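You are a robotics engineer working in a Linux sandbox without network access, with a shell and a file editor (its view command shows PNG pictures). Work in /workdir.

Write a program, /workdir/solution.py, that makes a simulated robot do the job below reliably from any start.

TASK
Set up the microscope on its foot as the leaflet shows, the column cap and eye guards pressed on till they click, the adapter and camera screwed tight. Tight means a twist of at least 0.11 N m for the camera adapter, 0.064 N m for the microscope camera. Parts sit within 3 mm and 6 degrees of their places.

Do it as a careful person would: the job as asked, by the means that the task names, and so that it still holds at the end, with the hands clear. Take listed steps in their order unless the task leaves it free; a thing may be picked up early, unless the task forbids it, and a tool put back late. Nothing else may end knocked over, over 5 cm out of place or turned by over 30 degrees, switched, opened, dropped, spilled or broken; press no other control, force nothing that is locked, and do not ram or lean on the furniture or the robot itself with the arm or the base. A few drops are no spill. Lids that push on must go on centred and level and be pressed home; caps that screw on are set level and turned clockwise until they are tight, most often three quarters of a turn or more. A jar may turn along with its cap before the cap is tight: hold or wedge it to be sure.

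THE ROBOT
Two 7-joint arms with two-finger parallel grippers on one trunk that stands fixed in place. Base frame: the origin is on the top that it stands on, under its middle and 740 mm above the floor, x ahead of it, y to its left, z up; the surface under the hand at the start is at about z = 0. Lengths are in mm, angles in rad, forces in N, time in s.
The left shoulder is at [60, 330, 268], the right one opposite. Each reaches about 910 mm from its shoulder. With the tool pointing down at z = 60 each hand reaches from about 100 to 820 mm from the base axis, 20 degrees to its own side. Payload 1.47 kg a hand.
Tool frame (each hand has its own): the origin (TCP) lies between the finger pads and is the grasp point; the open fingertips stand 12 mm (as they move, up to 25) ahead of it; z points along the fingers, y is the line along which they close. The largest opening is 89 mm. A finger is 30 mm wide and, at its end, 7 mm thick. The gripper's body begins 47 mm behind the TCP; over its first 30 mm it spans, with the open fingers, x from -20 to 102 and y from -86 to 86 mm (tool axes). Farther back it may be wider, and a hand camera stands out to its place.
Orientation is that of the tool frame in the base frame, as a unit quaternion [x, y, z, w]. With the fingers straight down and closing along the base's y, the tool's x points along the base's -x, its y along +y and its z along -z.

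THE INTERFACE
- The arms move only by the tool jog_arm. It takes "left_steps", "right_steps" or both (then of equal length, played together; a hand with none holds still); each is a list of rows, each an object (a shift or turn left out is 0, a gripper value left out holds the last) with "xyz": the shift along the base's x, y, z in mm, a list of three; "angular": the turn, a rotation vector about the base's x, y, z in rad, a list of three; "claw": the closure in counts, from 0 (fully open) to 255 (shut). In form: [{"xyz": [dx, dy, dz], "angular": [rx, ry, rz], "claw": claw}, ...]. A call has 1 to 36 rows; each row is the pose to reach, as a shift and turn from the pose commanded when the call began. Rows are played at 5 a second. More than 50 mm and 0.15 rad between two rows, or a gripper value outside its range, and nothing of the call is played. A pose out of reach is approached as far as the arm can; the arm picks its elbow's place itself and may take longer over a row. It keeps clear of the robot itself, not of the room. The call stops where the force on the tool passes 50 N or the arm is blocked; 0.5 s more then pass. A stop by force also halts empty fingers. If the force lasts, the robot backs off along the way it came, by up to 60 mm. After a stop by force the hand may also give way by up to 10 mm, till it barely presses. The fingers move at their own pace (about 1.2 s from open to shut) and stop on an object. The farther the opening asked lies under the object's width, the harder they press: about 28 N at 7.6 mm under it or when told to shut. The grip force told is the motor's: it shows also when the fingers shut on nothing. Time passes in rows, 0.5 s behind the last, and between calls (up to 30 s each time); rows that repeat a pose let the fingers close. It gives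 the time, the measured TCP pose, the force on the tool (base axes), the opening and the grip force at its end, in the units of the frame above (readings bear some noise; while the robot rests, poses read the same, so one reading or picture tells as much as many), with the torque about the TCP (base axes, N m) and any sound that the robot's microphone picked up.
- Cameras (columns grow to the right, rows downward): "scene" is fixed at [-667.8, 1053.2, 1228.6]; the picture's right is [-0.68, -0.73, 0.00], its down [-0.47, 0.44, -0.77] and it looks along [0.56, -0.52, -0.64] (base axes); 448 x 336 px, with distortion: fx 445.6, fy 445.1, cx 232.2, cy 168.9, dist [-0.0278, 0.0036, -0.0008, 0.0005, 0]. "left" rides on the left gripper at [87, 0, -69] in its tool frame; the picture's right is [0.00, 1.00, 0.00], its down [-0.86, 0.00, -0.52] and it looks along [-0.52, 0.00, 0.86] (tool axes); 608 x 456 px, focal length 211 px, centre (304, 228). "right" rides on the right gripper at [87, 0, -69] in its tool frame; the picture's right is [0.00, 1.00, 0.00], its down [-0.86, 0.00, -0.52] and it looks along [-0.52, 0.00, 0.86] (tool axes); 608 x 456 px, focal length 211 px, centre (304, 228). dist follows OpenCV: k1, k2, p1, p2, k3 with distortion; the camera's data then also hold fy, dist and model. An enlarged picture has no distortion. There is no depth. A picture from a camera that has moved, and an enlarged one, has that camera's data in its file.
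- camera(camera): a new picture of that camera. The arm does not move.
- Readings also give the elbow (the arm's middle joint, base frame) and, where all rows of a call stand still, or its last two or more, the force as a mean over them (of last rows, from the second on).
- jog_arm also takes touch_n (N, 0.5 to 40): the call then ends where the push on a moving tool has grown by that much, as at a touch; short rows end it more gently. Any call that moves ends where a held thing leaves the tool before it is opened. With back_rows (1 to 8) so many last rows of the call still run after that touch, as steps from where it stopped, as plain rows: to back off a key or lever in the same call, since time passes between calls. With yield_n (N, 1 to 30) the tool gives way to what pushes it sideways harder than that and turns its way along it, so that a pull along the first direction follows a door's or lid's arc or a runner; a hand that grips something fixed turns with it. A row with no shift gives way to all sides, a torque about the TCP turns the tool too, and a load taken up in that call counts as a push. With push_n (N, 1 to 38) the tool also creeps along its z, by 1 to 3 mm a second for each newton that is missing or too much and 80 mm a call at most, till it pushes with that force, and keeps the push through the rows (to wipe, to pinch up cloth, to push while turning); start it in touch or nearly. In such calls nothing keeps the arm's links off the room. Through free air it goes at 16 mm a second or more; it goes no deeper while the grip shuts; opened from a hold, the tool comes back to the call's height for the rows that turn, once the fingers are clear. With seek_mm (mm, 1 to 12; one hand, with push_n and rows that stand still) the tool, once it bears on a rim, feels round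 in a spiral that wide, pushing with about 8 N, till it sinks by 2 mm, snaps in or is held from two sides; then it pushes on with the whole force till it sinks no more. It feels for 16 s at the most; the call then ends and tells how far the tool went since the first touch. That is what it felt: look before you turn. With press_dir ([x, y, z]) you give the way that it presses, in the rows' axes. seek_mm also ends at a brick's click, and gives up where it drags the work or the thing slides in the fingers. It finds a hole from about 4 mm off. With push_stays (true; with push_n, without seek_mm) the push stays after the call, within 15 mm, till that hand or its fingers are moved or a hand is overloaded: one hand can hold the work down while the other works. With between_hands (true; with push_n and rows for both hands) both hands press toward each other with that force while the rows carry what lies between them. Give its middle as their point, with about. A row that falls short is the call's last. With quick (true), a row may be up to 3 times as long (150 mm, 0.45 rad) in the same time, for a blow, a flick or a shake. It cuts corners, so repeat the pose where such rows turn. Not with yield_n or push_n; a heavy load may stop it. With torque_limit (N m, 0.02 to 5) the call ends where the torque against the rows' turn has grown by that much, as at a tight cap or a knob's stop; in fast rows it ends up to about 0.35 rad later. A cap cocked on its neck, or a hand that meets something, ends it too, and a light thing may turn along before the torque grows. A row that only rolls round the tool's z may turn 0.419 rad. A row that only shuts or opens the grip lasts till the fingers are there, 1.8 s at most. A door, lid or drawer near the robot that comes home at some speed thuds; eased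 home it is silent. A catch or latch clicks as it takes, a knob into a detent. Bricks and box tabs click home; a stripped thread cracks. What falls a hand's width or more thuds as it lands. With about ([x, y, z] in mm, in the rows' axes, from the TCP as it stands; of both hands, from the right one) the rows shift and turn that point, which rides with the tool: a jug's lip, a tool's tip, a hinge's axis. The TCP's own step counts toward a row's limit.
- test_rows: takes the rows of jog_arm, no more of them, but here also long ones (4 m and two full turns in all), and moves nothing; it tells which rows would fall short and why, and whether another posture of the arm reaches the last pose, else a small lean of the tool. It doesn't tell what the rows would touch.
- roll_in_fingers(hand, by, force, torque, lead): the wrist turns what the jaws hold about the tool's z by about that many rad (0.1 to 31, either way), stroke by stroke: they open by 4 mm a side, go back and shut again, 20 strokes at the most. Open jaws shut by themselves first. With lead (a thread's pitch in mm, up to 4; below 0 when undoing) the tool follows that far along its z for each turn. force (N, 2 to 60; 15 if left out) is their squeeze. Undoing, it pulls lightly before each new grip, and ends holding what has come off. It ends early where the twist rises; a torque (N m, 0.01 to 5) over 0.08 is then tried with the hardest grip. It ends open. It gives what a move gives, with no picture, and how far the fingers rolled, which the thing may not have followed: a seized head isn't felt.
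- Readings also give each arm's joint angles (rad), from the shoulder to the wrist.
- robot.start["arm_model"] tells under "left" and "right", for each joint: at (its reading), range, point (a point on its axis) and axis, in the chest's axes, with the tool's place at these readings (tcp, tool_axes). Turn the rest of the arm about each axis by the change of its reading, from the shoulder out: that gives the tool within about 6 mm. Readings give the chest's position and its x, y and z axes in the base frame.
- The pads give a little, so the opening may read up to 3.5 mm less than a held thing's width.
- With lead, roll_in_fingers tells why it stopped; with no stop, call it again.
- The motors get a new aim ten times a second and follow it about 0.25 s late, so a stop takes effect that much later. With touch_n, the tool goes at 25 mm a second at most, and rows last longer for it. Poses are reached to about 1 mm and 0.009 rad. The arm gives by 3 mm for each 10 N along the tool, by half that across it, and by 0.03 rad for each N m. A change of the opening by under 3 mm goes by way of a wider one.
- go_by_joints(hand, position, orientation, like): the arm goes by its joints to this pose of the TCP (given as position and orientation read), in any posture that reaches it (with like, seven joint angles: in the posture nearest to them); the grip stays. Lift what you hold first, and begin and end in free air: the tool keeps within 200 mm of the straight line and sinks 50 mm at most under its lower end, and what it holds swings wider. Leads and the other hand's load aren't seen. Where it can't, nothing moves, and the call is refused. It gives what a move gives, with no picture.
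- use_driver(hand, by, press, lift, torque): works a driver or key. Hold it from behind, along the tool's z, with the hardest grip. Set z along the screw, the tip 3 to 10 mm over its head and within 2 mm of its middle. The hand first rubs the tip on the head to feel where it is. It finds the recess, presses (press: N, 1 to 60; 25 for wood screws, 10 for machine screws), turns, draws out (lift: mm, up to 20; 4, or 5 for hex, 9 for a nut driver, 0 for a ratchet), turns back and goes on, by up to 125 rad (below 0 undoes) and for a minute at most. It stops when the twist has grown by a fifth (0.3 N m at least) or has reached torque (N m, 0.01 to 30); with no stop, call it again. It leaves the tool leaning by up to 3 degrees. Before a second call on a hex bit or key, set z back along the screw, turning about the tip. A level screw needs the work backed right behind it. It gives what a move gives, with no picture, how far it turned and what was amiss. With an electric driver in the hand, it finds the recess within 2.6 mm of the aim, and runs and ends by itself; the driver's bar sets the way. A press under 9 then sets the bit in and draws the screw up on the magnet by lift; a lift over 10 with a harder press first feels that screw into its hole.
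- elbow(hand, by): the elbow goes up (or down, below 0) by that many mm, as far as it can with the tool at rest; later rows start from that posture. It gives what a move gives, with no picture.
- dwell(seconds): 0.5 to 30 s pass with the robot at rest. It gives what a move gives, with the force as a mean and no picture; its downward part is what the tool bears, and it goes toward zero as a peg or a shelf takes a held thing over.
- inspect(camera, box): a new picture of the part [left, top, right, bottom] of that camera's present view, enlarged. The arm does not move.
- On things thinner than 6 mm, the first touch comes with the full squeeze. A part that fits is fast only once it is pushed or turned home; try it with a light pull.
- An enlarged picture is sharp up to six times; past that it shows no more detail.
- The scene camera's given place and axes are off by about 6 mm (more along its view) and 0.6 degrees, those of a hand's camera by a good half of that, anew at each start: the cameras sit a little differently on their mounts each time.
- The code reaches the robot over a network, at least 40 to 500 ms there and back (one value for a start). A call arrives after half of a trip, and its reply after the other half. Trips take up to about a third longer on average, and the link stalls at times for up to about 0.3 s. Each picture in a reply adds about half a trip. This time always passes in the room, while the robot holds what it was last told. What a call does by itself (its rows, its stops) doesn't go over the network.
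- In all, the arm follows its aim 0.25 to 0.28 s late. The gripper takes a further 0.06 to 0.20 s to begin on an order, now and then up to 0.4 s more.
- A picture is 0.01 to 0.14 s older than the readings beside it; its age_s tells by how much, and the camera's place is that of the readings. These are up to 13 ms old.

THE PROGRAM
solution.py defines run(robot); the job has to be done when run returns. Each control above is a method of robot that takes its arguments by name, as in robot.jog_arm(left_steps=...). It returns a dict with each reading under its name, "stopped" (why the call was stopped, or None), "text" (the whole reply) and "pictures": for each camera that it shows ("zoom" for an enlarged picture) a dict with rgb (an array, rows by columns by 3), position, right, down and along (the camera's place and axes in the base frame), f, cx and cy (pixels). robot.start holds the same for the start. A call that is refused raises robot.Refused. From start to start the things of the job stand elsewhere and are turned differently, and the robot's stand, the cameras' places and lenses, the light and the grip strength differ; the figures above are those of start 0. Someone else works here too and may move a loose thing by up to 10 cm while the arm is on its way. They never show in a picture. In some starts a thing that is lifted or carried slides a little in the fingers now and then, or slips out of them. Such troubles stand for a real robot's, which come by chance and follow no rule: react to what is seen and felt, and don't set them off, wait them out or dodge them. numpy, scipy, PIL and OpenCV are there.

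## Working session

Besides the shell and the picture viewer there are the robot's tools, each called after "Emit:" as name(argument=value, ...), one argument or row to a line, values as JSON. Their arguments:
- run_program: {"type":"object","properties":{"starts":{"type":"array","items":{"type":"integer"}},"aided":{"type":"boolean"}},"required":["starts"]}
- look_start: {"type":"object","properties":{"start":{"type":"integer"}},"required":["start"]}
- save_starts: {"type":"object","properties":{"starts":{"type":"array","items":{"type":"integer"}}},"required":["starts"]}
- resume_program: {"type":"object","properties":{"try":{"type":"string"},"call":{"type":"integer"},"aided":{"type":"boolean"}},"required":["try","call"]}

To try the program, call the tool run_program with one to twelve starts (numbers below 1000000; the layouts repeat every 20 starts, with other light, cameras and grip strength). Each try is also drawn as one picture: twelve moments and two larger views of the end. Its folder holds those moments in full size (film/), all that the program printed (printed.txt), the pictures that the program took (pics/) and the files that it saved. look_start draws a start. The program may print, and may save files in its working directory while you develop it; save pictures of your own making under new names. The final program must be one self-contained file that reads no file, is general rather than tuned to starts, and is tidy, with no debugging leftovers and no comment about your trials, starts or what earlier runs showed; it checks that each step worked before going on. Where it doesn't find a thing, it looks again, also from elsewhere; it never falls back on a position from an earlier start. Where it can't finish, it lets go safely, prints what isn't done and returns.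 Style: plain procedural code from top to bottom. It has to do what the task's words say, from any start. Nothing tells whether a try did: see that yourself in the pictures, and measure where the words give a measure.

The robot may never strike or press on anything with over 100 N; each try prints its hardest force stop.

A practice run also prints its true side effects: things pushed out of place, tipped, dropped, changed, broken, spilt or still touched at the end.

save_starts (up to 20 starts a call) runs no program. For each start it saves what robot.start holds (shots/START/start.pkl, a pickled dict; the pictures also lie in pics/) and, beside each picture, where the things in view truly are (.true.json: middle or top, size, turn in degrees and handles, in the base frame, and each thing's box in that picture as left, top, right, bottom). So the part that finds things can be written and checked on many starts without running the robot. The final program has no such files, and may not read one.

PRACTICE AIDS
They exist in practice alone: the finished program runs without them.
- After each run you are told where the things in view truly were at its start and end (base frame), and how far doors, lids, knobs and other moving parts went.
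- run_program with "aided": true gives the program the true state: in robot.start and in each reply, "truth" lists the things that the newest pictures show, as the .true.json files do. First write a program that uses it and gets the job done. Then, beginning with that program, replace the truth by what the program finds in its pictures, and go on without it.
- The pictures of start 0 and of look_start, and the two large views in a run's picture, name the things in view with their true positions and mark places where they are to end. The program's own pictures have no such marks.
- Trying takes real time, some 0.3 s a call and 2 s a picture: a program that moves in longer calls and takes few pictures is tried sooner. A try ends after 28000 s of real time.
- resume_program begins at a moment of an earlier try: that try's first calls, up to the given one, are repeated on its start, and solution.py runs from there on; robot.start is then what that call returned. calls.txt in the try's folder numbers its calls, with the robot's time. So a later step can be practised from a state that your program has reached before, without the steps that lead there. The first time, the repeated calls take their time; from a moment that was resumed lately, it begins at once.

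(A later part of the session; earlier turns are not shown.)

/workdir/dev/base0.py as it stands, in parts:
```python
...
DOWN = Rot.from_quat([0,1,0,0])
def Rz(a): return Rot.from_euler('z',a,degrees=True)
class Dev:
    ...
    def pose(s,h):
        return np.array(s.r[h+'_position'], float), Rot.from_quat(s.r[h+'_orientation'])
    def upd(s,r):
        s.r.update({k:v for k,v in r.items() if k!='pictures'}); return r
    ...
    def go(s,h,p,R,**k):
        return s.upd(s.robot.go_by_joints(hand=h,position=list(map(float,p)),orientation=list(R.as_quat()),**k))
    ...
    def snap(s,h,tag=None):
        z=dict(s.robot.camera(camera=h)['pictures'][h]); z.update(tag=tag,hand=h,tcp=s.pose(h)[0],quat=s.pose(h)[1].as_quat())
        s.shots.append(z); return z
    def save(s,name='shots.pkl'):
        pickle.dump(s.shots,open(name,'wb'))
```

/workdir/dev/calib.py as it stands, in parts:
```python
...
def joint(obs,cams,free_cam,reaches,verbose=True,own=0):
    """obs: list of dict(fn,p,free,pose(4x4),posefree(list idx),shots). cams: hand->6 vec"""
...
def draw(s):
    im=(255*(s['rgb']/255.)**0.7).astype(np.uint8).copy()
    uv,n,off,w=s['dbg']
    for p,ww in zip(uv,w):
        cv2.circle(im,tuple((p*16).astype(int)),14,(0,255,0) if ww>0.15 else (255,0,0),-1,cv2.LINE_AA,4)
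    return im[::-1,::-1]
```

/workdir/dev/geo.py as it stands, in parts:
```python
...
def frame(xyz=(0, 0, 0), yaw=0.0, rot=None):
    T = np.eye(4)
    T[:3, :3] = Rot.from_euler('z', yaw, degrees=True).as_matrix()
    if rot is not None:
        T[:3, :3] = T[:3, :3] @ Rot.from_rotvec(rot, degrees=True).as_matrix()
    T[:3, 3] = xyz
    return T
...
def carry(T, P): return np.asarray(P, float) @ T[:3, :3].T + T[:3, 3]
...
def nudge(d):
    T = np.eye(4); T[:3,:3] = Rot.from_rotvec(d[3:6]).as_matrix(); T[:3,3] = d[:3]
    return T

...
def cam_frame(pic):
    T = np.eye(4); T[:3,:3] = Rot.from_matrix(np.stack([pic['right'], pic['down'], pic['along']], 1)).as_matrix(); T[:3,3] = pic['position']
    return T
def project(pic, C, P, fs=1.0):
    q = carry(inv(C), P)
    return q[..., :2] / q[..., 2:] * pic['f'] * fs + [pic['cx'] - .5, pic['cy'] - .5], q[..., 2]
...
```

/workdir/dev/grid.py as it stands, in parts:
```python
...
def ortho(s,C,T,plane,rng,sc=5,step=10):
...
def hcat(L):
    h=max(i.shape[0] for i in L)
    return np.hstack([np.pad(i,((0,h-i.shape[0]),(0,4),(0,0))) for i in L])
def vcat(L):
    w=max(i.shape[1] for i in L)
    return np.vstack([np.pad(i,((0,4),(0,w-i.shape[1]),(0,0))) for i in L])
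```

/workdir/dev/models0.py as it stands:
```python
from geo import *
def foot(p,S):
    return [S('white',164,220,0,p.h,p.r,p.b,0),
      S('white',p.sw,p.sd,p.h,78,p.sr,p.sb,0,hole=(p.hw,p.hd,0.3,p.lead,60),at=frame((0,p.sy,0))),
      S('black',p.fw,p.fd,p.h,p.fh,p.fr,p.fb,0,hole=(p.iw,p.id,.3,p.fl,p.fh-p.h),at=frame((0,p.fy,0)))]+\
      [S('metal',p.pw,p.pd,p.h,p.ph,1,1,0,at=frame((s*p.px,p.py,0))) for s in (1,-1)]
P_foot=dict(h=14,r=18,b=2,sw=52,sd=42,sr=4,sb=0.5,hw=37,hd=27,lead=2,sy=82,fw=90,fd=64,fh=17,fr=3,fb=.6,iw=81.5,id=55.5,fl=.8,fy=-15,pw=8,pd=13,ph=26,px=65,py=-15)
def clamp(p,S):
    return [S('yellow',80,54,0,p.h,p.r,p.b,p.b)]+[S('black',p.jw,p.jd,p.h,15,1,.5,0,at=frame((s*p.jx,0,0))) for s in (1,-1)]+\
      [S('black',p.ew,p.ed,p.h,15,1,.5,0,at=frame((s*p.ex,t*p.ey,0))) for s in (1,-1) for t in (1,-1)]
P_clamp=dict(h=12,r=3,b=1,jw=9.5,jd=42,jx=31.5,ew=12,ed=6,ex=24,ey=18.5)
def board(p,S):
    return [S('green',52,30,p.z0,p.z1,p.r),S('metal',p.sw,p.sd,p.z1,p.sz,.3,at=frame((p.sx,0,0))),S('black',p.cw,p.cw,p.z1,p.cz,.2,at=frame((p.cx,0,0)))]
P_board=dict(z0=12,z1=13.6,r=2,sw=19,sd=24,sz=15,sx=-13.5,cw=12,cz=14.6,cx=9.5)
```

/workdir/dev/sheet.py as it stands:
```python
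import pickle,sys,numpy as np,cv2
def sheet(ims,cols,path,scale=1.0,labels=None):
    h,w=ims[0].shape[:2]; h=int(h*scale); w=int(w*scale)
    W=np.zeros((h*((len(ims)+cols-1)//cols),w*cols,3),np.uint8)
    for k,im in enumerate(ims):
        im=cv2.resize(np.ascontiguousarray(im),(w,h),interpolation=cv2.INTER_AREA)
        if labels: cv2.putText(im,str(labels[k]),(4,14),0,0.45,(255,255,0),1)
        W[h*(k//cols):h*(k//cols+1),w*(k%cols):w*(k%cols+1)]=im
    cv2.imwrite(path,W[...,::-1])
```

```bash
cd /workdir; python3 - <<'E'
s=open('dev/geo.py').read()
s=s.replace("""T[:3,3] = pic['position']
    return T""","""T[:3,3] = pic['position']
    if 'tcp' in pic: T[:3,3] = pic['tcp'] + T[:3,:3] @ MOUNT[:3,:3].T @ MOUNT[:3,3]
    return T
MOUNT=np.eye(4); MOUNT[:3,:3]=Rot.from_matrix(np.array([[0,1,0],[-.8557,0,-.5174],[-.5174,0,.8557]]).T).as_matrix(); MOUNT[:3,3]=[87,0,-69]""")
open('dev/geo.py','w').write(s)
E
cat > dev/c1.py <<'E'
from calib import *
from models0 import *
S=pickle.load(open('runs/006_start0/shots.pkl','rb'))
S2=pickle.load(open('runs/007_start0/shots.pkl','rb'))
def sh(i): return [s for s in S if s['tag'][0]==i and s['tag'][1]!='wide']
cams={'left':np.array([1.75,2.28,-.77,*np.radians([-.25,-.2,-.3])]),'right':np.zeros(6)}
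P_foot.update(h=16,fh=19,sy=81,ph=30,px=65,r=18,sw=53,sd=43); P_clamp.update(jw=10,ew=10,ex=23.5)
obs=[dict(fn=foot,p=dict(P_foot),free=[],pose=frame((370,150,0),-90),posefree=[0,1,5],shots=sh(0)),
     dict(fn=clamp,p=dict(P_clamp),free=[],pose=frame((391,311,0),-48),posefree=[0,1,5],shots=sh(1)),
     dict(fn=board,p=dict(P_board),free=[],pose=frame((272,405,0),-90),posefree=[0,1,5],shots=sh(2)+S2[::3])]
joint(obs,cams,['left'],[4,3,3,2,2,2,2],own=300)
for o in obs: o['free']=[k for k in o['p'] if k not in ('sb','fb','fl','z0')]
joint(obs,cams,['left'],[2,2,1.5,1.5,1,1,1,.7,.7,.5,.5,.5,.5,.5],own=300,verbose=2)
sheet([draw(s) for o in obs for s in o['shots'][1:5]],4,'v/o.png',0.8)
pickle.dump(cams,open('dev/cams0.pkl','wb'))
E
time python3 dev/c1.py
```

```text
foot [369.93 150.04   0.  ] [-89.97   0.     0.  ] {} [0.55 0.55 0.62 0.55 0.6 ]
clamp [391.16 310.85   0.  ] [-47.7   0.    0. ] {} [0.39 0.43 0.46 0.42 0.48]
board [272.01 405.14   0.  ] [-89.97   0.     0.  ] {} [0.18 0.34 0.28 0.31 0.34 0.17 0.3  0.19 0.25 0.25 0.26 0.19 0.33 0.16
 0.3 ]
left [ 0.78  3.41 -1.92] [0.086 0.066 0.134]
foot [370.18 150.05   0.  ] [-89.99   0.     0.  ] {'h': 17.71, 'r': 20.32, 'b': 1.95, 'sw': 52.92, 'sd': 42.86, 'sr': 6.0, 'hw': 36.29, 'hd': 25.4, 'lead': 1.95, 'sy': 80.05, 'fw': 90.11, 'fd': 63.93, 'fh': 19.06, 'fr': 5.74, 'iw': 81.1, 'id': 54.99, 'fy': -15.12, 'pw': 7.79, 'pd': 13.68, 'ph': 31.28, 'px': 64.22, 'py': -14.93} [0.3  0.31 0.35 0.33 0.33]
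     (0, 'microscope foot', 0, 0) [-0.03  0.14  0.1 ] [-0.02 -0.   -0.  ]
     (0, 'microscope foot', 0, 45) [-0.13 -0.08  0.04] [ 0.01 -0.02  0.  ]
     (0, 'microscope foot', 90, 45) [-0.14  0.03  0.  ] [-0.01 -0.02  0.  ]
     (0, 'microscope foot', 180, 45) [ 0.03  0.18 -0.03] [-0.03  0.   -0.  ]
     (0, 'microscope foot', 270, 45) [-0.06 -0.02  0.05] [ 0.   -0.01  0.  ]
clamp [391.2 310.8   0. ] [-47.71   0.     0.  ] {'h': 12.62, 'r': 3.11, 'b': 0.76, 'jw': 9.99, 'jd': 42.48, 'jx': 31.42, 'ew': 10.08, 'ed': 5.9, 'ex': 23.16, 'ey': 18.42} [0.16 0.16 0.17 0.17 0.18]
     (1, 'board clamp', 0, 0) [ 0.06  0.07 -0.04] [-0.01  0.01  0.  ]
     (1, 'board clamp', 0, 45) [-0.13  0.22 -0.07] [-0.03 -0.02  0.  ]
     (1, 'board clamp', 90, 45) [ 0.02  0.13 -0.09] [-0.02  0.   -0.  ]
     (1, 'board clamp', 180, 45) [-0.    0.3  -0.12] [-0.05  0.   -0.  ]
     (1, 'board clamp', 270, 45) [ 0.08  0.03 -0.03] [-0.01  0.02 -0.  ]
board [272.12 405.08   0.  ] [-89.87   0.     0.  ] {'z1': 12.32, 'r': 1.55, 'sw': 18.86, 'sd': 23.85, 'sz': 13.94, 'sx': -13.5, 'cw': 12.03, 'cz': 13.74, 'cx': 9.05} [0.11 0.13 0.11 0.12 0.09 0.08 0.1  0.09 0.08 0.08 0.08 0.08 0.11 0.09
 0.12]
     (2, 'practice board', 0, 0) [0.01 0.22 0.04] [-0.02  0.    0.  ]
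     (2, 'practice board', 0, 45) [-0.01 -0.26  0.06] [ 0.04 -0.   -0.  ]
     (2, 'practice board', 90, 45) [-0.03 -0.19  0.01] [ 0.03 -0.   -0.  ]
     (2, 'practice board', 180, 45) [ 0.1  -0.37  0.1 ] [ 0.06  0.01 -0.  ]
     (2, 'practice board', 270, 45) [ 0.03 -0.13  0.04] [ 0.02  0.   -0.  ]
     (0, 0, 90, 0) [-0.04 -0.26 -0.11] [ 0.02 -0.   -0.  ]
     (1, 0, 170, 0) [ 0.04 -0.01  0.02] [ 0.    0.01 -0.  ]
     (2, 40, 90, 0) [-0.    0.19  0.07] [-0.02 -0.    0.  ]
     (3, 40, 170, 0) [ 0.04 -0.04 -0.  ] [ 0.01  0.   -0.  ]
     (4, 80, 90, 0) [ 0.05 -0.14  0.  ] [ 0.02  0.01 -0.  ]
     (7, 120, 170, 0) [-0.04 -0.09  0.01] [ 0.01 -0.01 -0.  ]
     (10, 0, 90, 0) [-0.01  0.1   0.  ] [-0.01 -0.    0.  ]
     (13, -40, 170, 0) [ 0.03  0.05 -0.  ] [-0.01  0.   -0.  ]
     (16, -120, 90, 0) [ 0.07 -0.07 -0.05] [0.01 0.   0.  ]
     (19, -60, 170, 0) [ 0.06 -0.    0.01] [ 0.    0.01 -0.  ]
left [ 0.86  2.62 -1.25] [-0.049  0.042  0.101]
real	0m18.790s
user	0m19.979s
sys	0m0.557s
```

```bash
cd /workdir; cat > dev/c3.py <<'E'
from calib import *
S={s['tag'][:1]+s['tag'][2:]:s for s in pickle.load(open('runs/006_start0/shots.pkl','rb'))}
cams=pickle.load(open('dev/cams0.pkl','rb'))
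xy=lambda z:(lambda a,b:(a,b,a*0+z))
xz=lambda y:(lambda a,b:(a,a*0+y,b))
yz=lambda x:(lambda a,b:(a*0+x,a,b))
def o(k,T,pl,rng,sc): return ortho(S[k],cam_frame(S[k])@nudge(cams[S[k]['hand']]),T,pl,rng,sc)
L=frame((472,434,0),157); Br=frame((575,251,0),100); Z=frame((153,190,0),173); H=frame((443,-68,0),63)
if __name__=='__main__':
  im=vcat([hcat([o((4,270,45),L,xz(0),(-30,30,-15,85),5),o((4,270,45),L,xz(16),(-30,30,-15,85),5),o((7,0,45),Br,yz(-22),(-80,80,-15,85),5),o((8,0,45),Z,yz(-28),(-40,40,-10,110),4.5)]),
   hcat([o((7,0,45),Br,lambda a,b:(b,a,a*0+64),(20,80,-35,35),5),o((7,0,45),Br,lambda a,b:(b,a,a*0+14),(-80,-10,-35,35),5),o((8,0,0),Z,xy(96.5),(-35,35,-35,35),5),o((8,90,45),Z,xy(84),(-40,40,-35,35),5),o((7,0,45),Br,yz(-38),(-30,30,-5,65),5)])])
  cv2.imwrite('v/o.png',im[...,::-1])
E
python3 dev/c3.py
```

```text
(no output)
```

View /workdir/v/o.png

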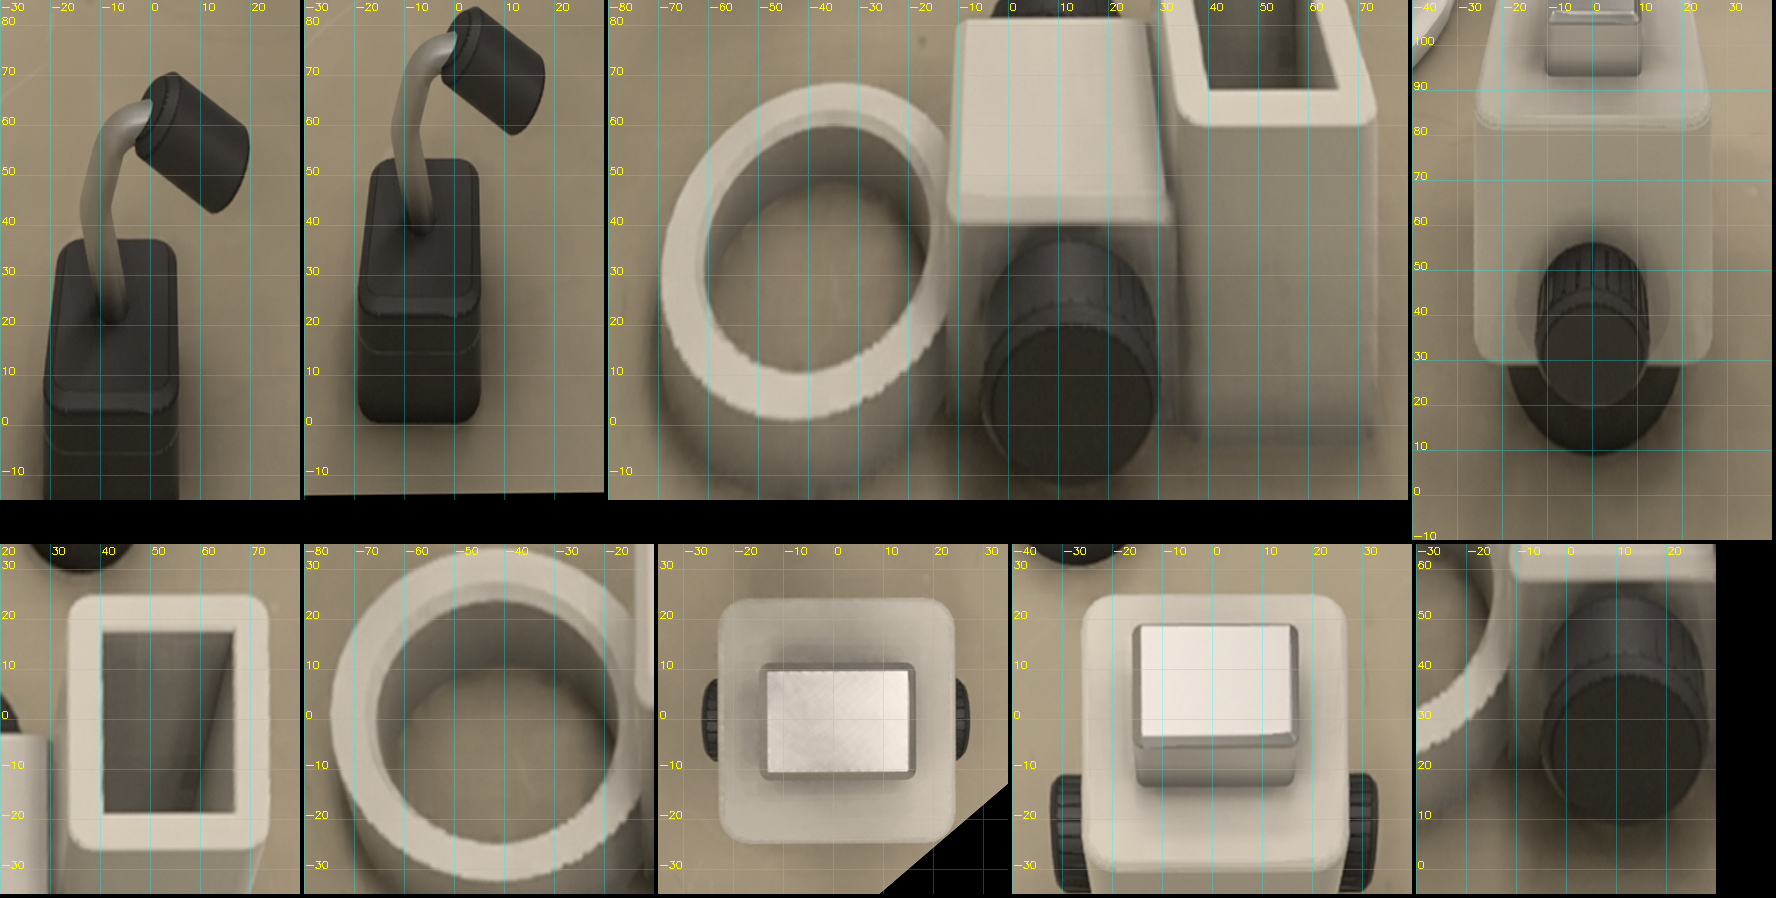

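```bash
cd /workdir; cat >> dev/models0.py <<'E'
def rod(S,shade,dia,a,b,bevel=0.,foot=0.,hole=None):
    a=np.array(a,float); v=np.array(b)-a; n=np.linalg.norm(v)
    T=frame(a); T[:3,:3]=Rot.align_vectors([v/n],[[0,0,1]])[0].as_matrix()
    return S(shade,dia,dia,0,n,99,bevel,foot,hole,at=T)
def lamp(p,S):
    return [S('black',p.w,p.d,0,p.h,p.r,p.b,0),rod(S,'metal',p.sd,(0,0,p.h),(p.x1,0,p.z1)),rod(S,'metal',p.sd,(p.x1,0,p.z1),(p.x2,0,p.z2)),rod(S,'metal',p.sd,(p.x2,0,p.z2),(p.x3,0,p.z3)),
       rod(S,'black',p.hd,(p.x3,0,p.z3),(p.x4,0,p.z4),0,p.hb)]
P_lamp=dict(w=25,d=32,h=24,r=4,b=1.5,sd=6,x1=-3,z1=44,x2=1,z2=57,x3=8,z3=62,x4=22.5,z4=50.5,hd=18,hb=2)
def bracket(p,S):
    return [S('white',p.w,p.d,0,p.h,p.r,hole=(p.hw,p.hd,.3,0.05,p.h)),
      S('white',p.bw,p.bd,0,p.bh,p.br,p.bb,0,at=frame((0,p.by,0))),
      S('white',p.rd,p.rd,0,p.rh,hole=(p.ri,p.ri,99,p.rl,p.rh),at=frame((0,p.ry,0)))]+\
      [rod(S,'black',p.kd,(s*p.bw/2,p.ky,p.kz),(s*p.kx,p.ky,p.kz),p.kb) for s in (1,-1)]
P_bracket=dict(w=52,d=42,h=64,r=5,hw=37,hd=27,bw=48,bd=44,bh=46,br=3,bb=2.5,by=-43,rd=63,rh=16,ri=47,rl=2,ry=-95,kd=34,ky=-42,kz=24,kx=38,kb=2)
def zoom(p,S):
    return [S('white',p.w,p.d,p.z0,p.z1,p.r,p.b,p.f),S('black',p.bd,p.bd,0,p.z0),S('metal',p.tw,p.td,p.z1,p.tz,p.tr,p.tb,0)]+\
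      [rod(S,'black',p.kd,(s*p.w/2,0,p.kz),(s*p.kx,0,p.kz),p.kb) for s in (1,-1)]
P_zoom=dict(w=54,d=56,z0=28,z1=84,r=6,b=1.5,f=1,bd=46,tw=32,td=24,tz=96.5,tr=2,tb=1.5,kd=24,kz=45,kx=37,kb=1.5)
def sleeve(p,S): return [S('blue',p.w,p.d,0,p.h,p.r,hole=(p.hw,p.hd,.3,p.lead,p.h))]
P_sleeve=dict(w=47,d=37,h=36,r=4,hw=37,hd=27,lead=1.7)
def column(p,S): return [S('metal',p.w,p.d,0,p.h,p.r,p.b,p.b),S('metal',p.sd,p.sd,p.h,p.sh,99,p.sb,0)]
P_column=dict(w=36,d=26,h=184,r=2,b=1.5,sd=16,sh=194,sb=1.5)
def cap(p,S): return [S('black',p.d,p.d,0,p.h,99,p.b,0)]
P_cap=dict(d=30,h=14,b=2.5)
def guard(p,S): return [S('black',p.d,p.d,0,p.h,hole=(p.i,p.i,99,p.l,p.h))]
P_guard=dict(d=35,h=14,i=27,l=2)
def eyepiece(p,S): return [S('metal',p.bd,p.bd,0,p.z1),S('black',p.d,p.d,p.z1,p.z2,99,p.b,p.f),S('black',p.td,p.td,p.z2,p.z3,99,p.tb,0),S('blue',p.ld,p.ld,p.z3,p.z3+.3)]
P_eyepiece=dict(bd=23,z1=17,d=30,z2=42,b=1.5,f=1,td=26,z3=49,tb=1.5,ld=18)
def adapter(p,S): return [S('metal',p.d,p.d,0,p.h,99,p.b,0),S('black',p.td,p.td,p.h,p.th,99,p.tb,0)]
P_adapter=dict(d=32,h=29,b=1.5,td=24,th=35,tb=1)
E
cat > dev/c4.py <<'E'
from calib import *
from models0 import *
S=pickle.load(open('runs/006_start0/shots.pkl','rb'))
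def sh(*i): return [s for s in S if s['tag'][0] in i and s['tag'][1]!='wide']
cams=pickle.load(open('dev/cams0.pkl','rb'))
def ob(fn,i,xy,yaw,off=(0,0,0),pf=[0,1,5],p=None,share=None): 
    o=dict(fn=fn,p=p or dict(globals()['P_'+fn.__name__]),free=[],pose=frame((*xy,0),yaw)@frame(off),posefree=pf,shots=sh(i))
    return o
obs=[ob(guard,13,(175,74),0,pf=[]),ob(guard,14,(134,-257),0,pf=[]),ob(eyepiece,10,(225,5),0,pf=[]),ob(eyepiece,11,(452,-213),0,pf=[]),ob(adapter,15,(341,-53),0,pf=[])]
joint(obs,cams,['right'],[6,6,5,4,3,3,2,2,2,2],own=300)
for o in obs: o['free']=list(o['p']); o['posefree']=[0,1]
for o in obs[:2]: o['free'].remove('h')
joint(obs,cams,['right'],[2,2,1.5,1.5,1,1,1,.7,.7,.5,.5,.5,.5,.5],own=300)
pickle.dump(cams,open('dev/cams0.pkl','wb'))
obs2=[ob(lamp,4,(472,434),157,(-7.5,0,0)),ob(lamp,3,(237,310),9,(-7.5,0,0)),ob(column,5,(628,376),4),ob(sleeve,6,(379,538),-127),ob(bracket,7,(575,251),100,(0,53,0)),ob(zoom,8,(153,190),173),ob(cap,12,(509,363),0,pf=[0,1])]
for o in obs2: o['free']=list(o['p'])
joint(obs2,cams,[],[3,3,2,2,1.5,1.5,1,1,1,.7,.7,.5,.5,.5],own=300)
sheet([draw(s)[:,76:532] for o in obs[1:]+obs2 for s in o['shots'][1:3]],6,'v/o.png',0.7)
E
time python3 dev/c4.py
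```

```text
guard [175.  74.   0.] [0. 0. 0.] {} [0.29 0.33 0.27]
guard [ 134. -257.    0.] [0. 0. 0.] {} [0.22 0.26 0.36 0.34]
eyepiece [225.   5.   0.] [0. 0. 0.] {} [0.28 0.54 0.54 0.53]
eyepiece [ 452. -213.    0.] [0. 0. 0.] {} [0.25 0.51 0.58 0.45 0.54]
adapter [341. -53.   0.] [0. 0. 0.] {} [0.49 0.44 0.43 0.41 0.42]
right [ 0.35  0.25 -3.66] [-0.386  0.33  -0.073]
guard [174.92  74.22   0.  ] [0. 0. 0.] {'d': 34.85, 'i': 26.61, 'l': 2.18} [0.1  0.11 0.12]
guard [ 133.74 -257.13    0.  ] [0. 0. 0.] {'d': 34.89, 'i': 26.6, 'l': 2.18} [0.04 0.11 0.12 0.12]
eyepiece [225.25   5.46   0.  ] [0. 0. 0.] {'bd': 21.09, 'z1': 18.28, 'd': 29.93, 'z2': 43.83, 'b': 0.03, 'f': 2.28, 'td': 25.75, 'z3': 49.28, 'tb': 1.33, 'ld': 17.77} [0.08 0.12 0.11 0.12]
eyepiece [ 452.05 -213.03    0.  ] [0. 0. 0.] {'bd': 20.74, 'z1': 18.36, 'd': 29.9, 'z2': 43.91, 'b': 0.03, 'f': 2.36, 'td': 25.66, 'z3': 49.38, 'tb': 1.24, 'ld': 17.91} [0.09 0.11 0.12 0.12 0.1 ]
adapter [341.2  -52.61   0.  ] [0. 0. 0.] {'d': 31.05, 'h': 30.14, 'b': 0.7, 'td': 23.8, 'th': 34.38, 'tb': -0.01} [0.1  0.13 0.11 0.13 0.12]
right [ 0.29  1.17 -3.83] [-0.307  0.345 -0.053]
lamp [478.5  431.01   0.  ] [157.11   0.     0.  ] {'w': 25.35, 'd': 31.42, 'h': 22.03, 'r': 5.2, 'b': 0.0, 'sd': 6.21, 'x1': -3.81, 'z1': 42.82, 'x2': -0.96, 'z2': 57.17, 'x3': 8.46, 'z3': 62.67, 'x4': 22.61, 'z4': 51.56, 'hd': 14.76, 'hb': 0.04} [0.09 0.12 0.12 0.12 0.1 ]
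lamp [229.83 309.11   0.  ] [8.89 0.   0.  ] {'w': 25.41, 'd': 31.39, 'h': 21.99, 'r': 5.23, 'b': 0.01, 'sd': 6.25, 'x1': -3.96, 'z1': 43.43, 'x2': -0.86, 'z2': 57.27, 'x3': 8.24, 'z3': 62.69, 'x4': 22.39, 'z4': 51.72, 'hd': 14.75, 'hb': 0.06} [0.08 0.09 0.12 0.09]
column [628.41 375.55   0.  ] [3.2 0.  0. ] {'w': 35.6, 'd': 25.64, 'h': 184.35, 'r': -1.08, 'b': -0.14, 'sd': 13.98, 'sh': 194.12, 'sb': 1.0} [0.15 0.16 0.16]
sleeve [378.58 537.75   0.  ] [-127.21    0.      0.  ] {'w': 46.68, 'd': 36.72, 'h': 35.59, 'r': 4.34, 'hw': 36.85, 'hd': 26.83, 'lead': 1.57} [0.06 0.1  0.11 0.09 0.11]
bracket [522.39 241.52   0.  ] [99.74  0.    0.  ] {'w': 50.83, 'd': 40.21, 'h': 63.72, 'r': 5.19, 'hw': 36.71, 'hd': 26.36, 'bw': 44.31, 'bd': 44.65, 'bh': 43.89, 'br': 3.99, 'bb': 2.69, 'by': -43.99, 'rd': 65.77, 'rh': 14.23, 'ri': 48.68, 'rl': 0.02, 'ry': -95.19, 'kd': 34.47, 'ky': -42.14, 'kz': 24.0, 'kx': 37.68, 'kb': 1.98} [0.13 0.13 0.13]
zoom [152.44 190.27   0.  ] [173.25   0.     0.  ] {'w': 54.17, 'd': 56.06, 'z0': 26.7, 'z1': 80.1, 'r': 6.99, 'b': 0.05, 'f': 0.22, 'bd': 46.58, 'tw': 31.93, 'td': 23.97, 'tz': 95.97, 'tr': -0.64, 'tb': 1.81, 'kd': 23.95, 'kz': 42.42, 'kx': 36.81, 'kb': 0.6} [0.1  0.14 0.13 0.12 0.13]
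cap [509.15 363.14   0.  ] [0. 0. 0.] {'d': 29.81, 'h': 14.13, 'b': 2.7} [0.06 0.1  0.11]
real	0m28.330s
user	0m27.764s
sys	0m0.732s
```

View /workdir/v/o.png

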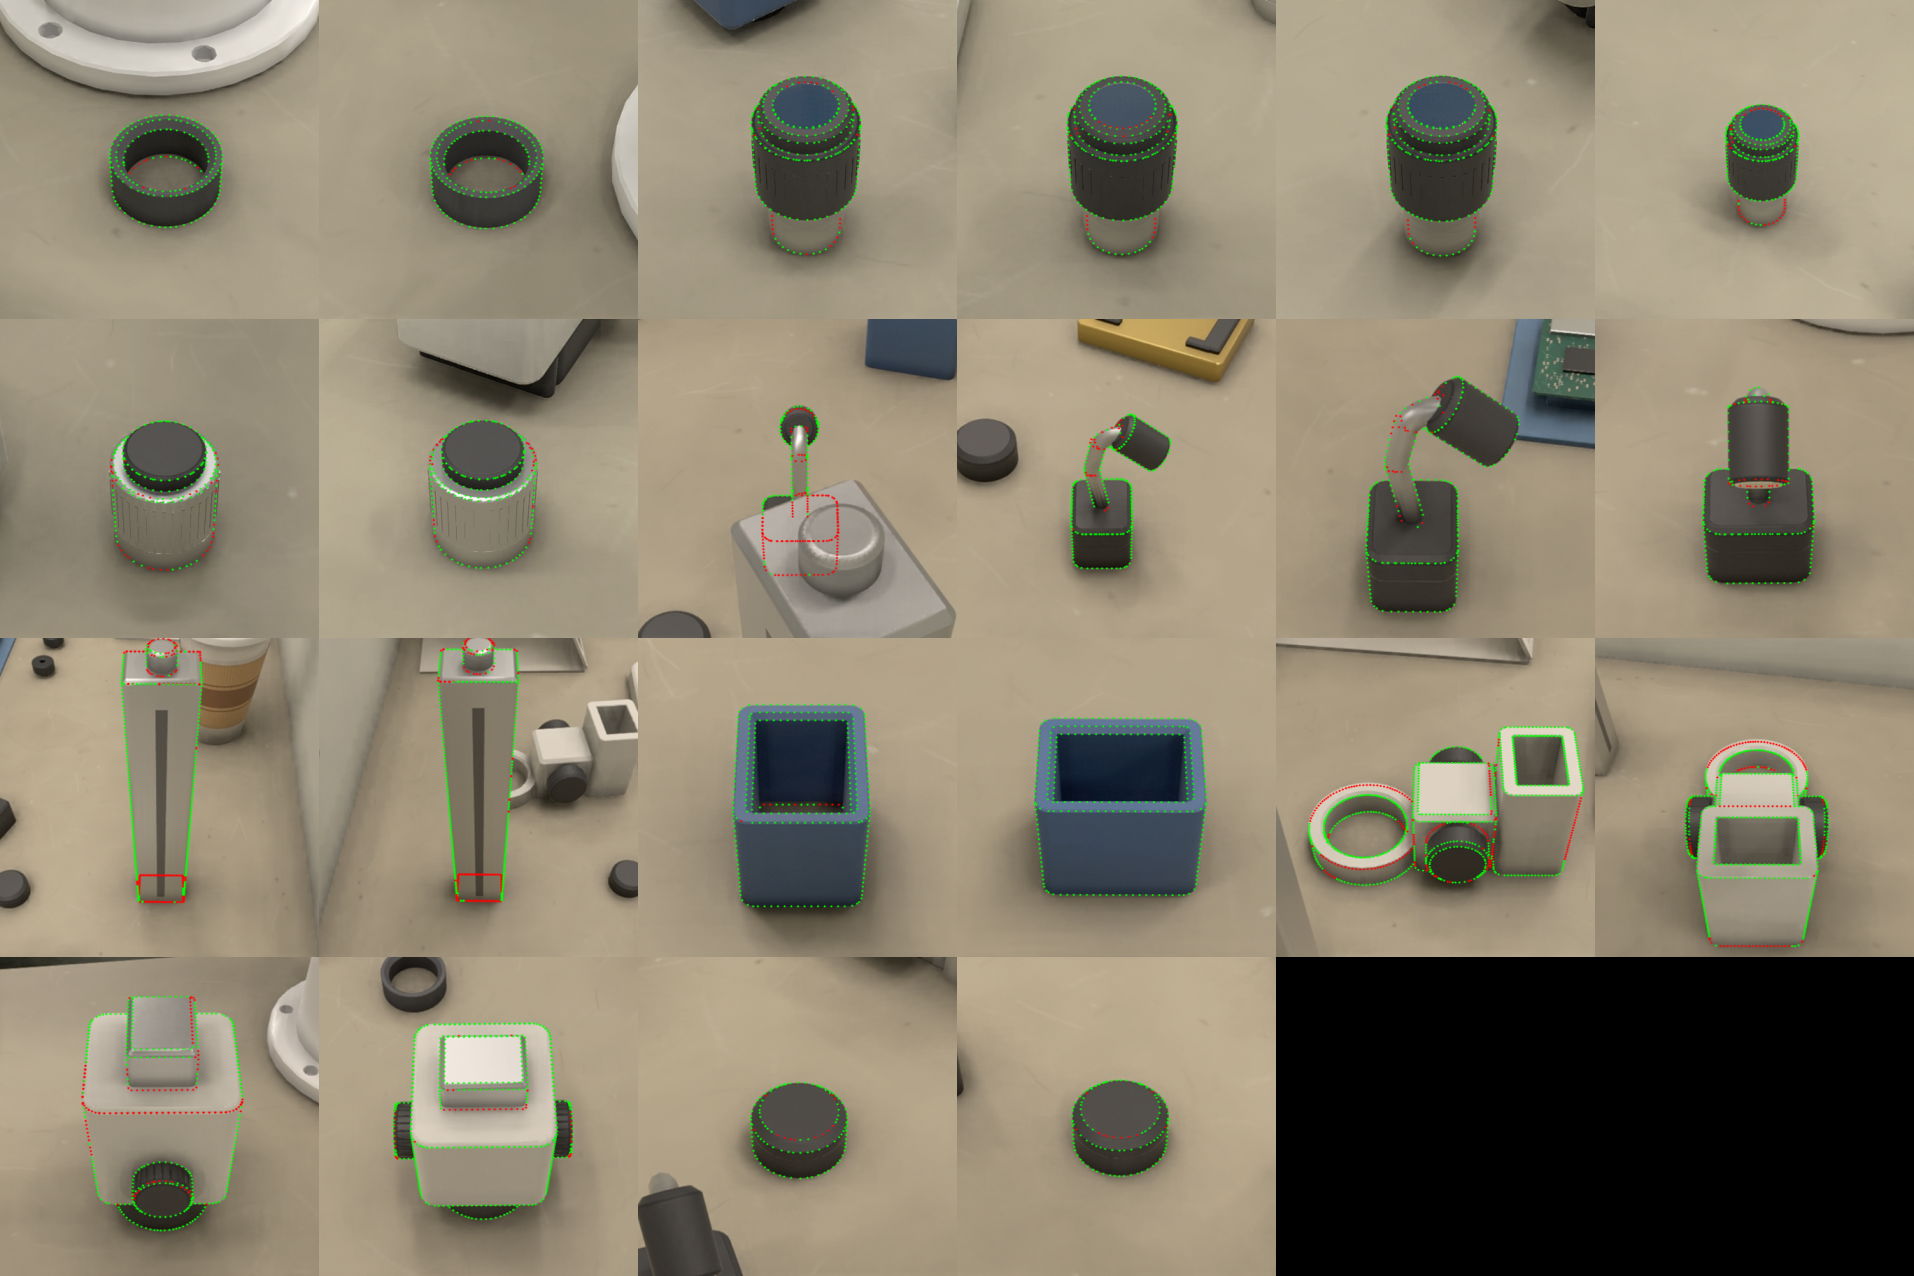

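```bash
cd /workdir; cat > dev/c5.py <<'E'
from c3 import *
im=vcat([hcat([o((9,0,45),H,yz(-33),(-60,60,-15,95),4.5),o((9,0,45),H,yz(-26),(-60,60,-15,95),4.5),o((9,0,0),H,xy(52),(-60,60,-60,60),4.5)]),
   hcat([o((9,90,45),H,xz(-20),(-60,60,-15,95),4.5),o((9,270,45),H,xz(49),(-60,60,-15,95),4.5),o((9,180,45),H,xy(52),(-60,60,-60,60),4.5)])])
cv2.imwrite('v/o2.png',im[...,::-1])
E
python3 dev/c5.py
```

```text
(no output)
```

View /workdir/v/o2.png

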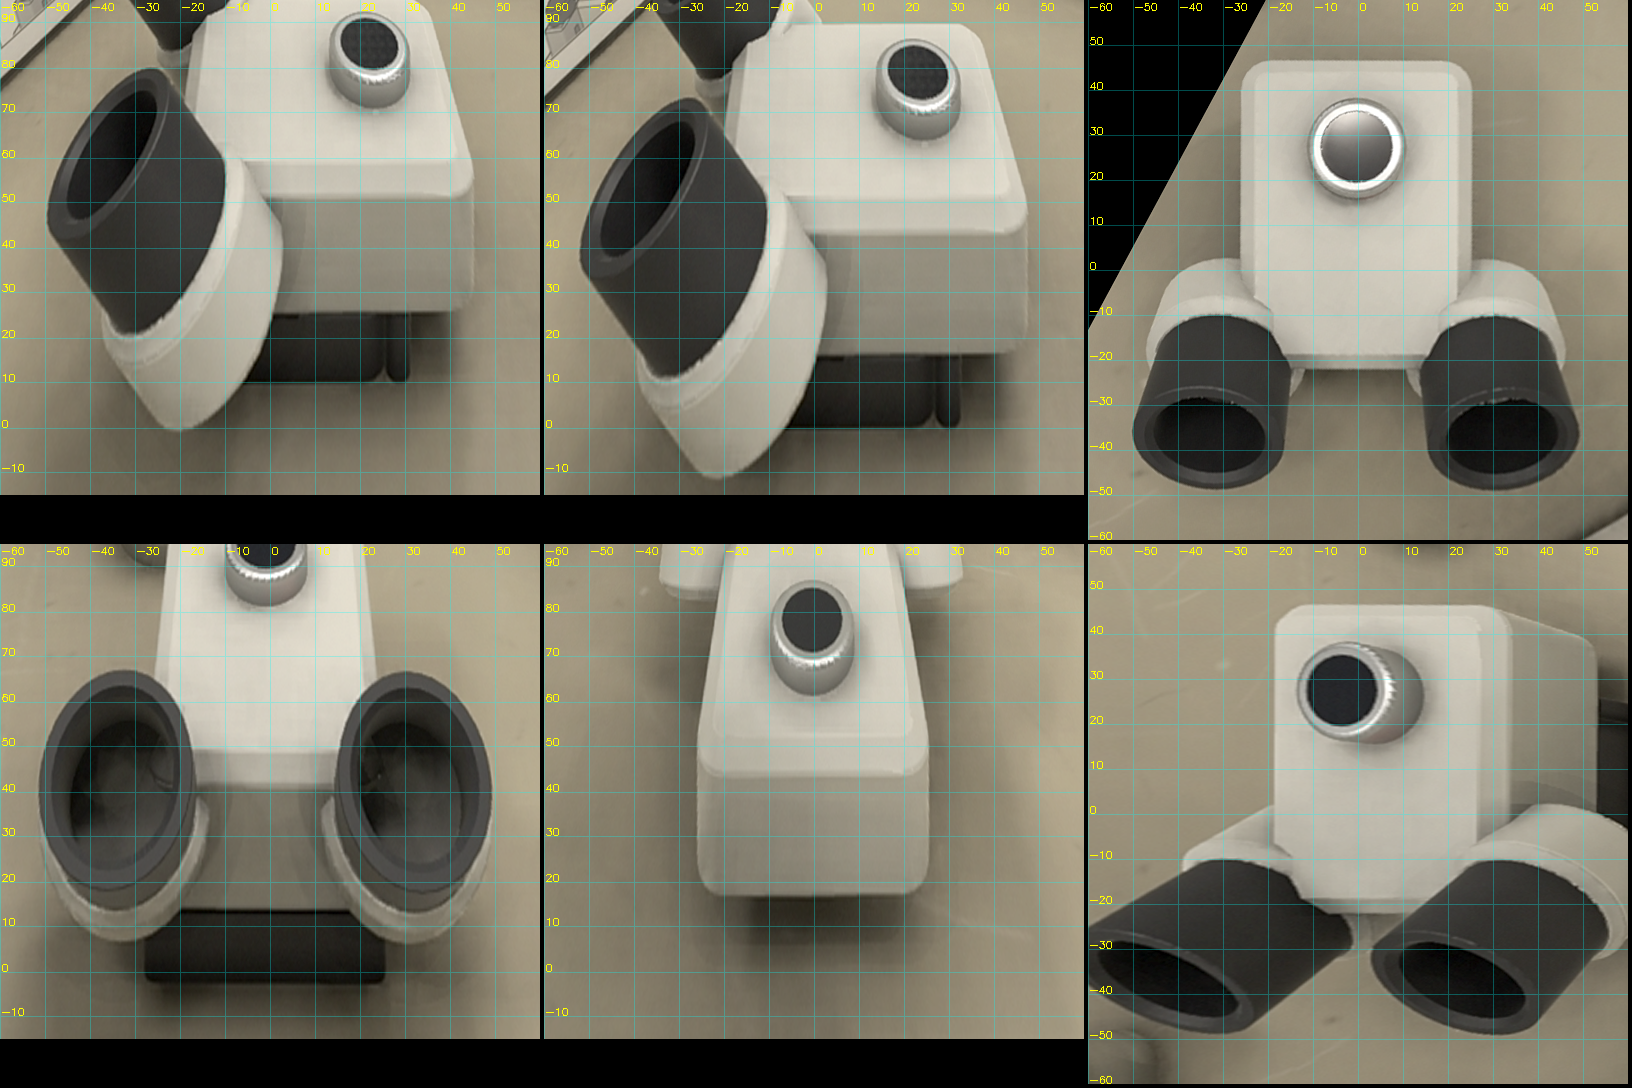

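```bash
cd /workdir; cat dev/base0.py - > solution.py <<'E'
import time
def run(robot):
    d=Dev(robot)
    log=open('log.txt','w')
    def Ry(a): return Rot.from_euler('y',a,degrees=True)
    d.go('right',[400,-100,300],DOWN)
    cmd=np.array([400,-100,300.]); rng=np.random.default_rng(1)
    for k in range(24):
        s=rng.normal(size=3)*[0.7,0.7,0.7,3,3,20][k%6]
        if k>=18: s=np.array([0,0,-8.])
        s=np.clip(s,-28,28)
        d.upd(robot.jog_arm(right_steps=[dict(xyz=list(s))]*2)); cmd+=s
        p,R=d.pose('right')
        print(np.round(s,1),np.round(p-cmd,1),np.round(np.degrees((R*DOWN.inv()).as_rotvec()),2),file=log)
    d.go('right',[350,-100,260],Rz(90)*Ry(-70)*DOWN)
    for a in (0,-90,180):
        d.go('left',[350,130,220],Rz(a)*DOWN)
        for c in ((0,128,255) if a==0 else (255,0)):
            d.upd(robot.jog_arm(left_steps=[dict(claw=c)]))
            z=d.zoom('right',[350,130,270],110,(a,c)); z['other']=d.pose('left')[0],d.pose('left')[1].as_quat(); z['gap']=d.r['left_finger_gap']
            if a==0: d.snap('left',('own',c))['gap']=z['gap']
        z=d.snap('right',(a,'wide')); z['other']=d.pose('left')[0],d.pose('left')[1].as_quat()
    d.save()
E
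```

```text
(no output)
```

Emit:
run_program(
  starts=[0],
  aided=true,
)

```text
start 0: the program ran to its end; ended at 52 s after 49 calls; force stops 0; side effects: none; picture: runs/008_start0/film.png
truly, at the start (base frame, mm): microscope foot middle [370.0, 150.0, 39.0], turned -90.0 degrees; board clamp middle [391.0, 311.0, 8.0], turned -48.0 degrees; practice board middle [272.0, 405.0, 14.0], turned -90.0 degrees; spot lamp middle [237.0, 310.0, 34.0], turned 9.0 degrees; spot lamp middle [472.0, 434.0, 34.0], turned 157.0 degrees; microscope column middle [628.0, 376.0, 97.0], turned 4.0 degrees; spacer sleeve middle [379.0, 538.0, 18.0], turned -127.0 degrees; focus bracket middle [575.0, 251.0, 32.0], turned 100.0 degrees; zoom body middle [153.0, 190.0, 48.0], turned 173.0 degrees; prism head middle [443.0, -68.0, 35.0], turned 63.0 degrees; microscope eyepiece middle [225.0, 5.0, 25.0], turned -176.0 degrees; microscope eyepiece middle [452.0, -213.0, 25.0], turned 121.0 degrees; column cap middle [509.0, 363.0, 7.0], turned -41.0 degrees; eye guard middle [175.0, 74.0, 7.0], turned 180.0 degrees; eye guard middle [134.0, -257.0, 7.0], turned -137.0 degrees; camera adapter middle [341.0, -53.0, 18.0], turned -91.0 degrees
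truly, at the end (base frame, mm): microscope foot middle [370.0, 150.0, 39.0], turned -90.0 degrees; board clamp middle [391.0, 311.0, 8.0], turned -48.0 degrees; practice board middle [272.0, 405.0, 14.0], turned -90.0 degrees; spot lamp middle [237.0, 310.0, 34.0], turned 9.0 degrees; spot lamp middle [472.0, 434.0, 34.0], turned 157.0 degrees; microscope column middle [628.0, 376.0, 97.0], turned 4.0 degrees; spacer sleeve middle [379.0, 538.0, 18.0], turned -127.0 degrees; focus bracket middle [575.0, 251.0, 32.0], turned 100.0 degrees; zoom body middle [153.0, 190.0, 48.0], turned 173.0 degrees; prism head middle [443.0, -68.0, 35.0], turned 63.0 degrees; microscope eyepiece middle [225.0, 5.0, 25.0], turned -176.0 degrees; microscope eyepiece middle [452.0, -213.0, 25.0], turned 121.0 degrees; column cap middle [509.0, 363.0, 7.0], turned -41.0 degrees; eye guard middle [175.0, 74.0, 7.0], turned 180.0 degrees; eye guard middle [134.0, -257.0, 7.0], turned -137.0 degrees; camera adapter middle [341.0, -53.0, 18.0], turned -91.0 degrees
```

```bash
cd /workdir; d=$(ls -d runs/* | tail -1); cat $d/log.txt; cat > dev/c6.py <<E
from c3 import *
S=pickle.load(open('$d/shots.pkl','rb'))
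L=[]
for s in S:
    if 'other' not in s or s['tag'] in ((180,255),(-90,255),(0,'wide')): continue
    T=frame(s['other'][0]); T[:3,:3]=Rot.from_quat(s['other'][1]).as_matrix()
    pl=(lambda a,b:(a*0,a,-b)) if s['tag'][0]!=-90 else (lambda a,b:(a,a*0,-b))
    pl=(lambda a,b:(a,a*0,-b)) if s['tag'][0]!=-90 else (lambda a,b:(a*0,a,-b))
    print(s['tag'],s.get('gap'),carry(inv(T),s['position']))
    if s['tag'][1]=='wide': L.append(ortho(s,cam_frame(s)@nudge(cams['right']),T,pl,(-150,150,-40,280),1.6,20))
    else: L.append(ortho(s,cam_frame(s)@nudge(cams['right']),T,pl,(-80,130,-40,150) if s['tag'][0]!=-90 else (-105,105,-40,150),2.7))
cv2.imwrite('v/o.png',vcat([hcat(L[:3]),hcat(L[3:])])[...,::-1])
E
python3 dev/c6.py
```

```text
[0.2 0.6 0.2] [ 0.4  0.3 -0.1] [ 0.   -0.23  0.23]
[-0.9  0.6  0.3] [0.4 0.4 0.6] [ 0.   -0.23  0.23]
[-0.4  0.4  0.3] [0.1 0.7 0.2] [ 0.   -0.23  0.23]
[0.9 0.1 1.6] [-0.  -0.4  0.1] [ 0.   -0.11  0.23]
[-2.2 -0.5 -1.4] [ 0.4 -0.3  0. ] [ 0.   -0.11  0.23]
[12.   0.8 -5.8] [ 0.4 -0.9  0.4] [ 0.   -0.11  0.23]
[-0.5 -0.2  0. ] [ 0.5 -0.4 -0. ] [ 0.   -0.23  0.23]
[-0.2  0.9  0.7] [-0.2 -0.5  0.1] [ 0.   -0.23  0.23]
[-1.9 -1.3 -0.1] [ 0.5 -1.1  0.2] [ 0.   -0.23  0.23]
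[-1.3  0.6  0.7] [ 0.4 -0.4 -0.3] [ 0.   -0.23  0.23]
[ 6.4 -3.3 -1.1] [ 0.6 -1.1 -0.4] [ 0.   -0.11  0.23]
[28.  12.9 13.3] [-0.2 -0.1 -0.1] [ 0.   -0.11  0.23]
[-0.4 -1.2  0.1] [ 0.2 -0.3  0.1] [ 0.   -0.23  0.23]
[ 0.1 -0.9 -0.5] [0.1 0.7 0.4] [ 0.   -0.23  0.23]
[-0.1 -0.7 -0.1] [ 0.4 -0.4  0.3] [ 0.   -0.11  0.23]
[ 0.3  0.1 -1.5] [ 0.2 -0.4 -0.5] [ 0.   -0.11  0.23]
[1.8 2.7 1. ] [-0.3 -0.1 -0.4] [ 0.   -0.23  0.23]
[-16.4  14.6 -10. ] [ 0.8  0.5 -1.5] [ 0.   -0.23  0.23]
[ 0.  0. -8.] [ 0.8  0.3 -0.9] [ 0.   -0.11  0.23]
[ 0.  0. -8.] [ 0.1  0.  -1.6] [ 0.   -0.11  0.23]
[ 0.  0. -8.] [-0.2 -0.5 -0.9] [ 0.   -0.11  0.23]
[ 0.  0. -8.] [ 0.4  0.1 -0.7] [ 0.   -0.11  0.23]
[ 0.  0. -8.] [ 1.  -0.7 -0.2] [ 0.   -0.11  0.23]
[ 0.  0. -8.] [ 0.5 -0.5 -0.7] [ 0.   -0.11  0.23]
(0, 0) 88.8 [  -0.63679876 -324.6          18.3987632 ]
(0, 128) 44.0 [  -0.63679876 -324.4          18.3987632 ]
(0, 255) 0.1 [  -0.63659876 -324.4          18.2987634 ]
(-90, 0) 89.0 [-3.24327127e+02 -9.13108019e-02  1.82407809e+01]
(-90, 'wide') None [-3.24327127e+02 -9.13108019e-02  1.82407809e+01]
(180, 0) 88.6 [  0.43684813 324.46315187  18.7481263 ]
(180, 'wide') None [  0.43684813 324.46315187  18.7481263 ]
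```

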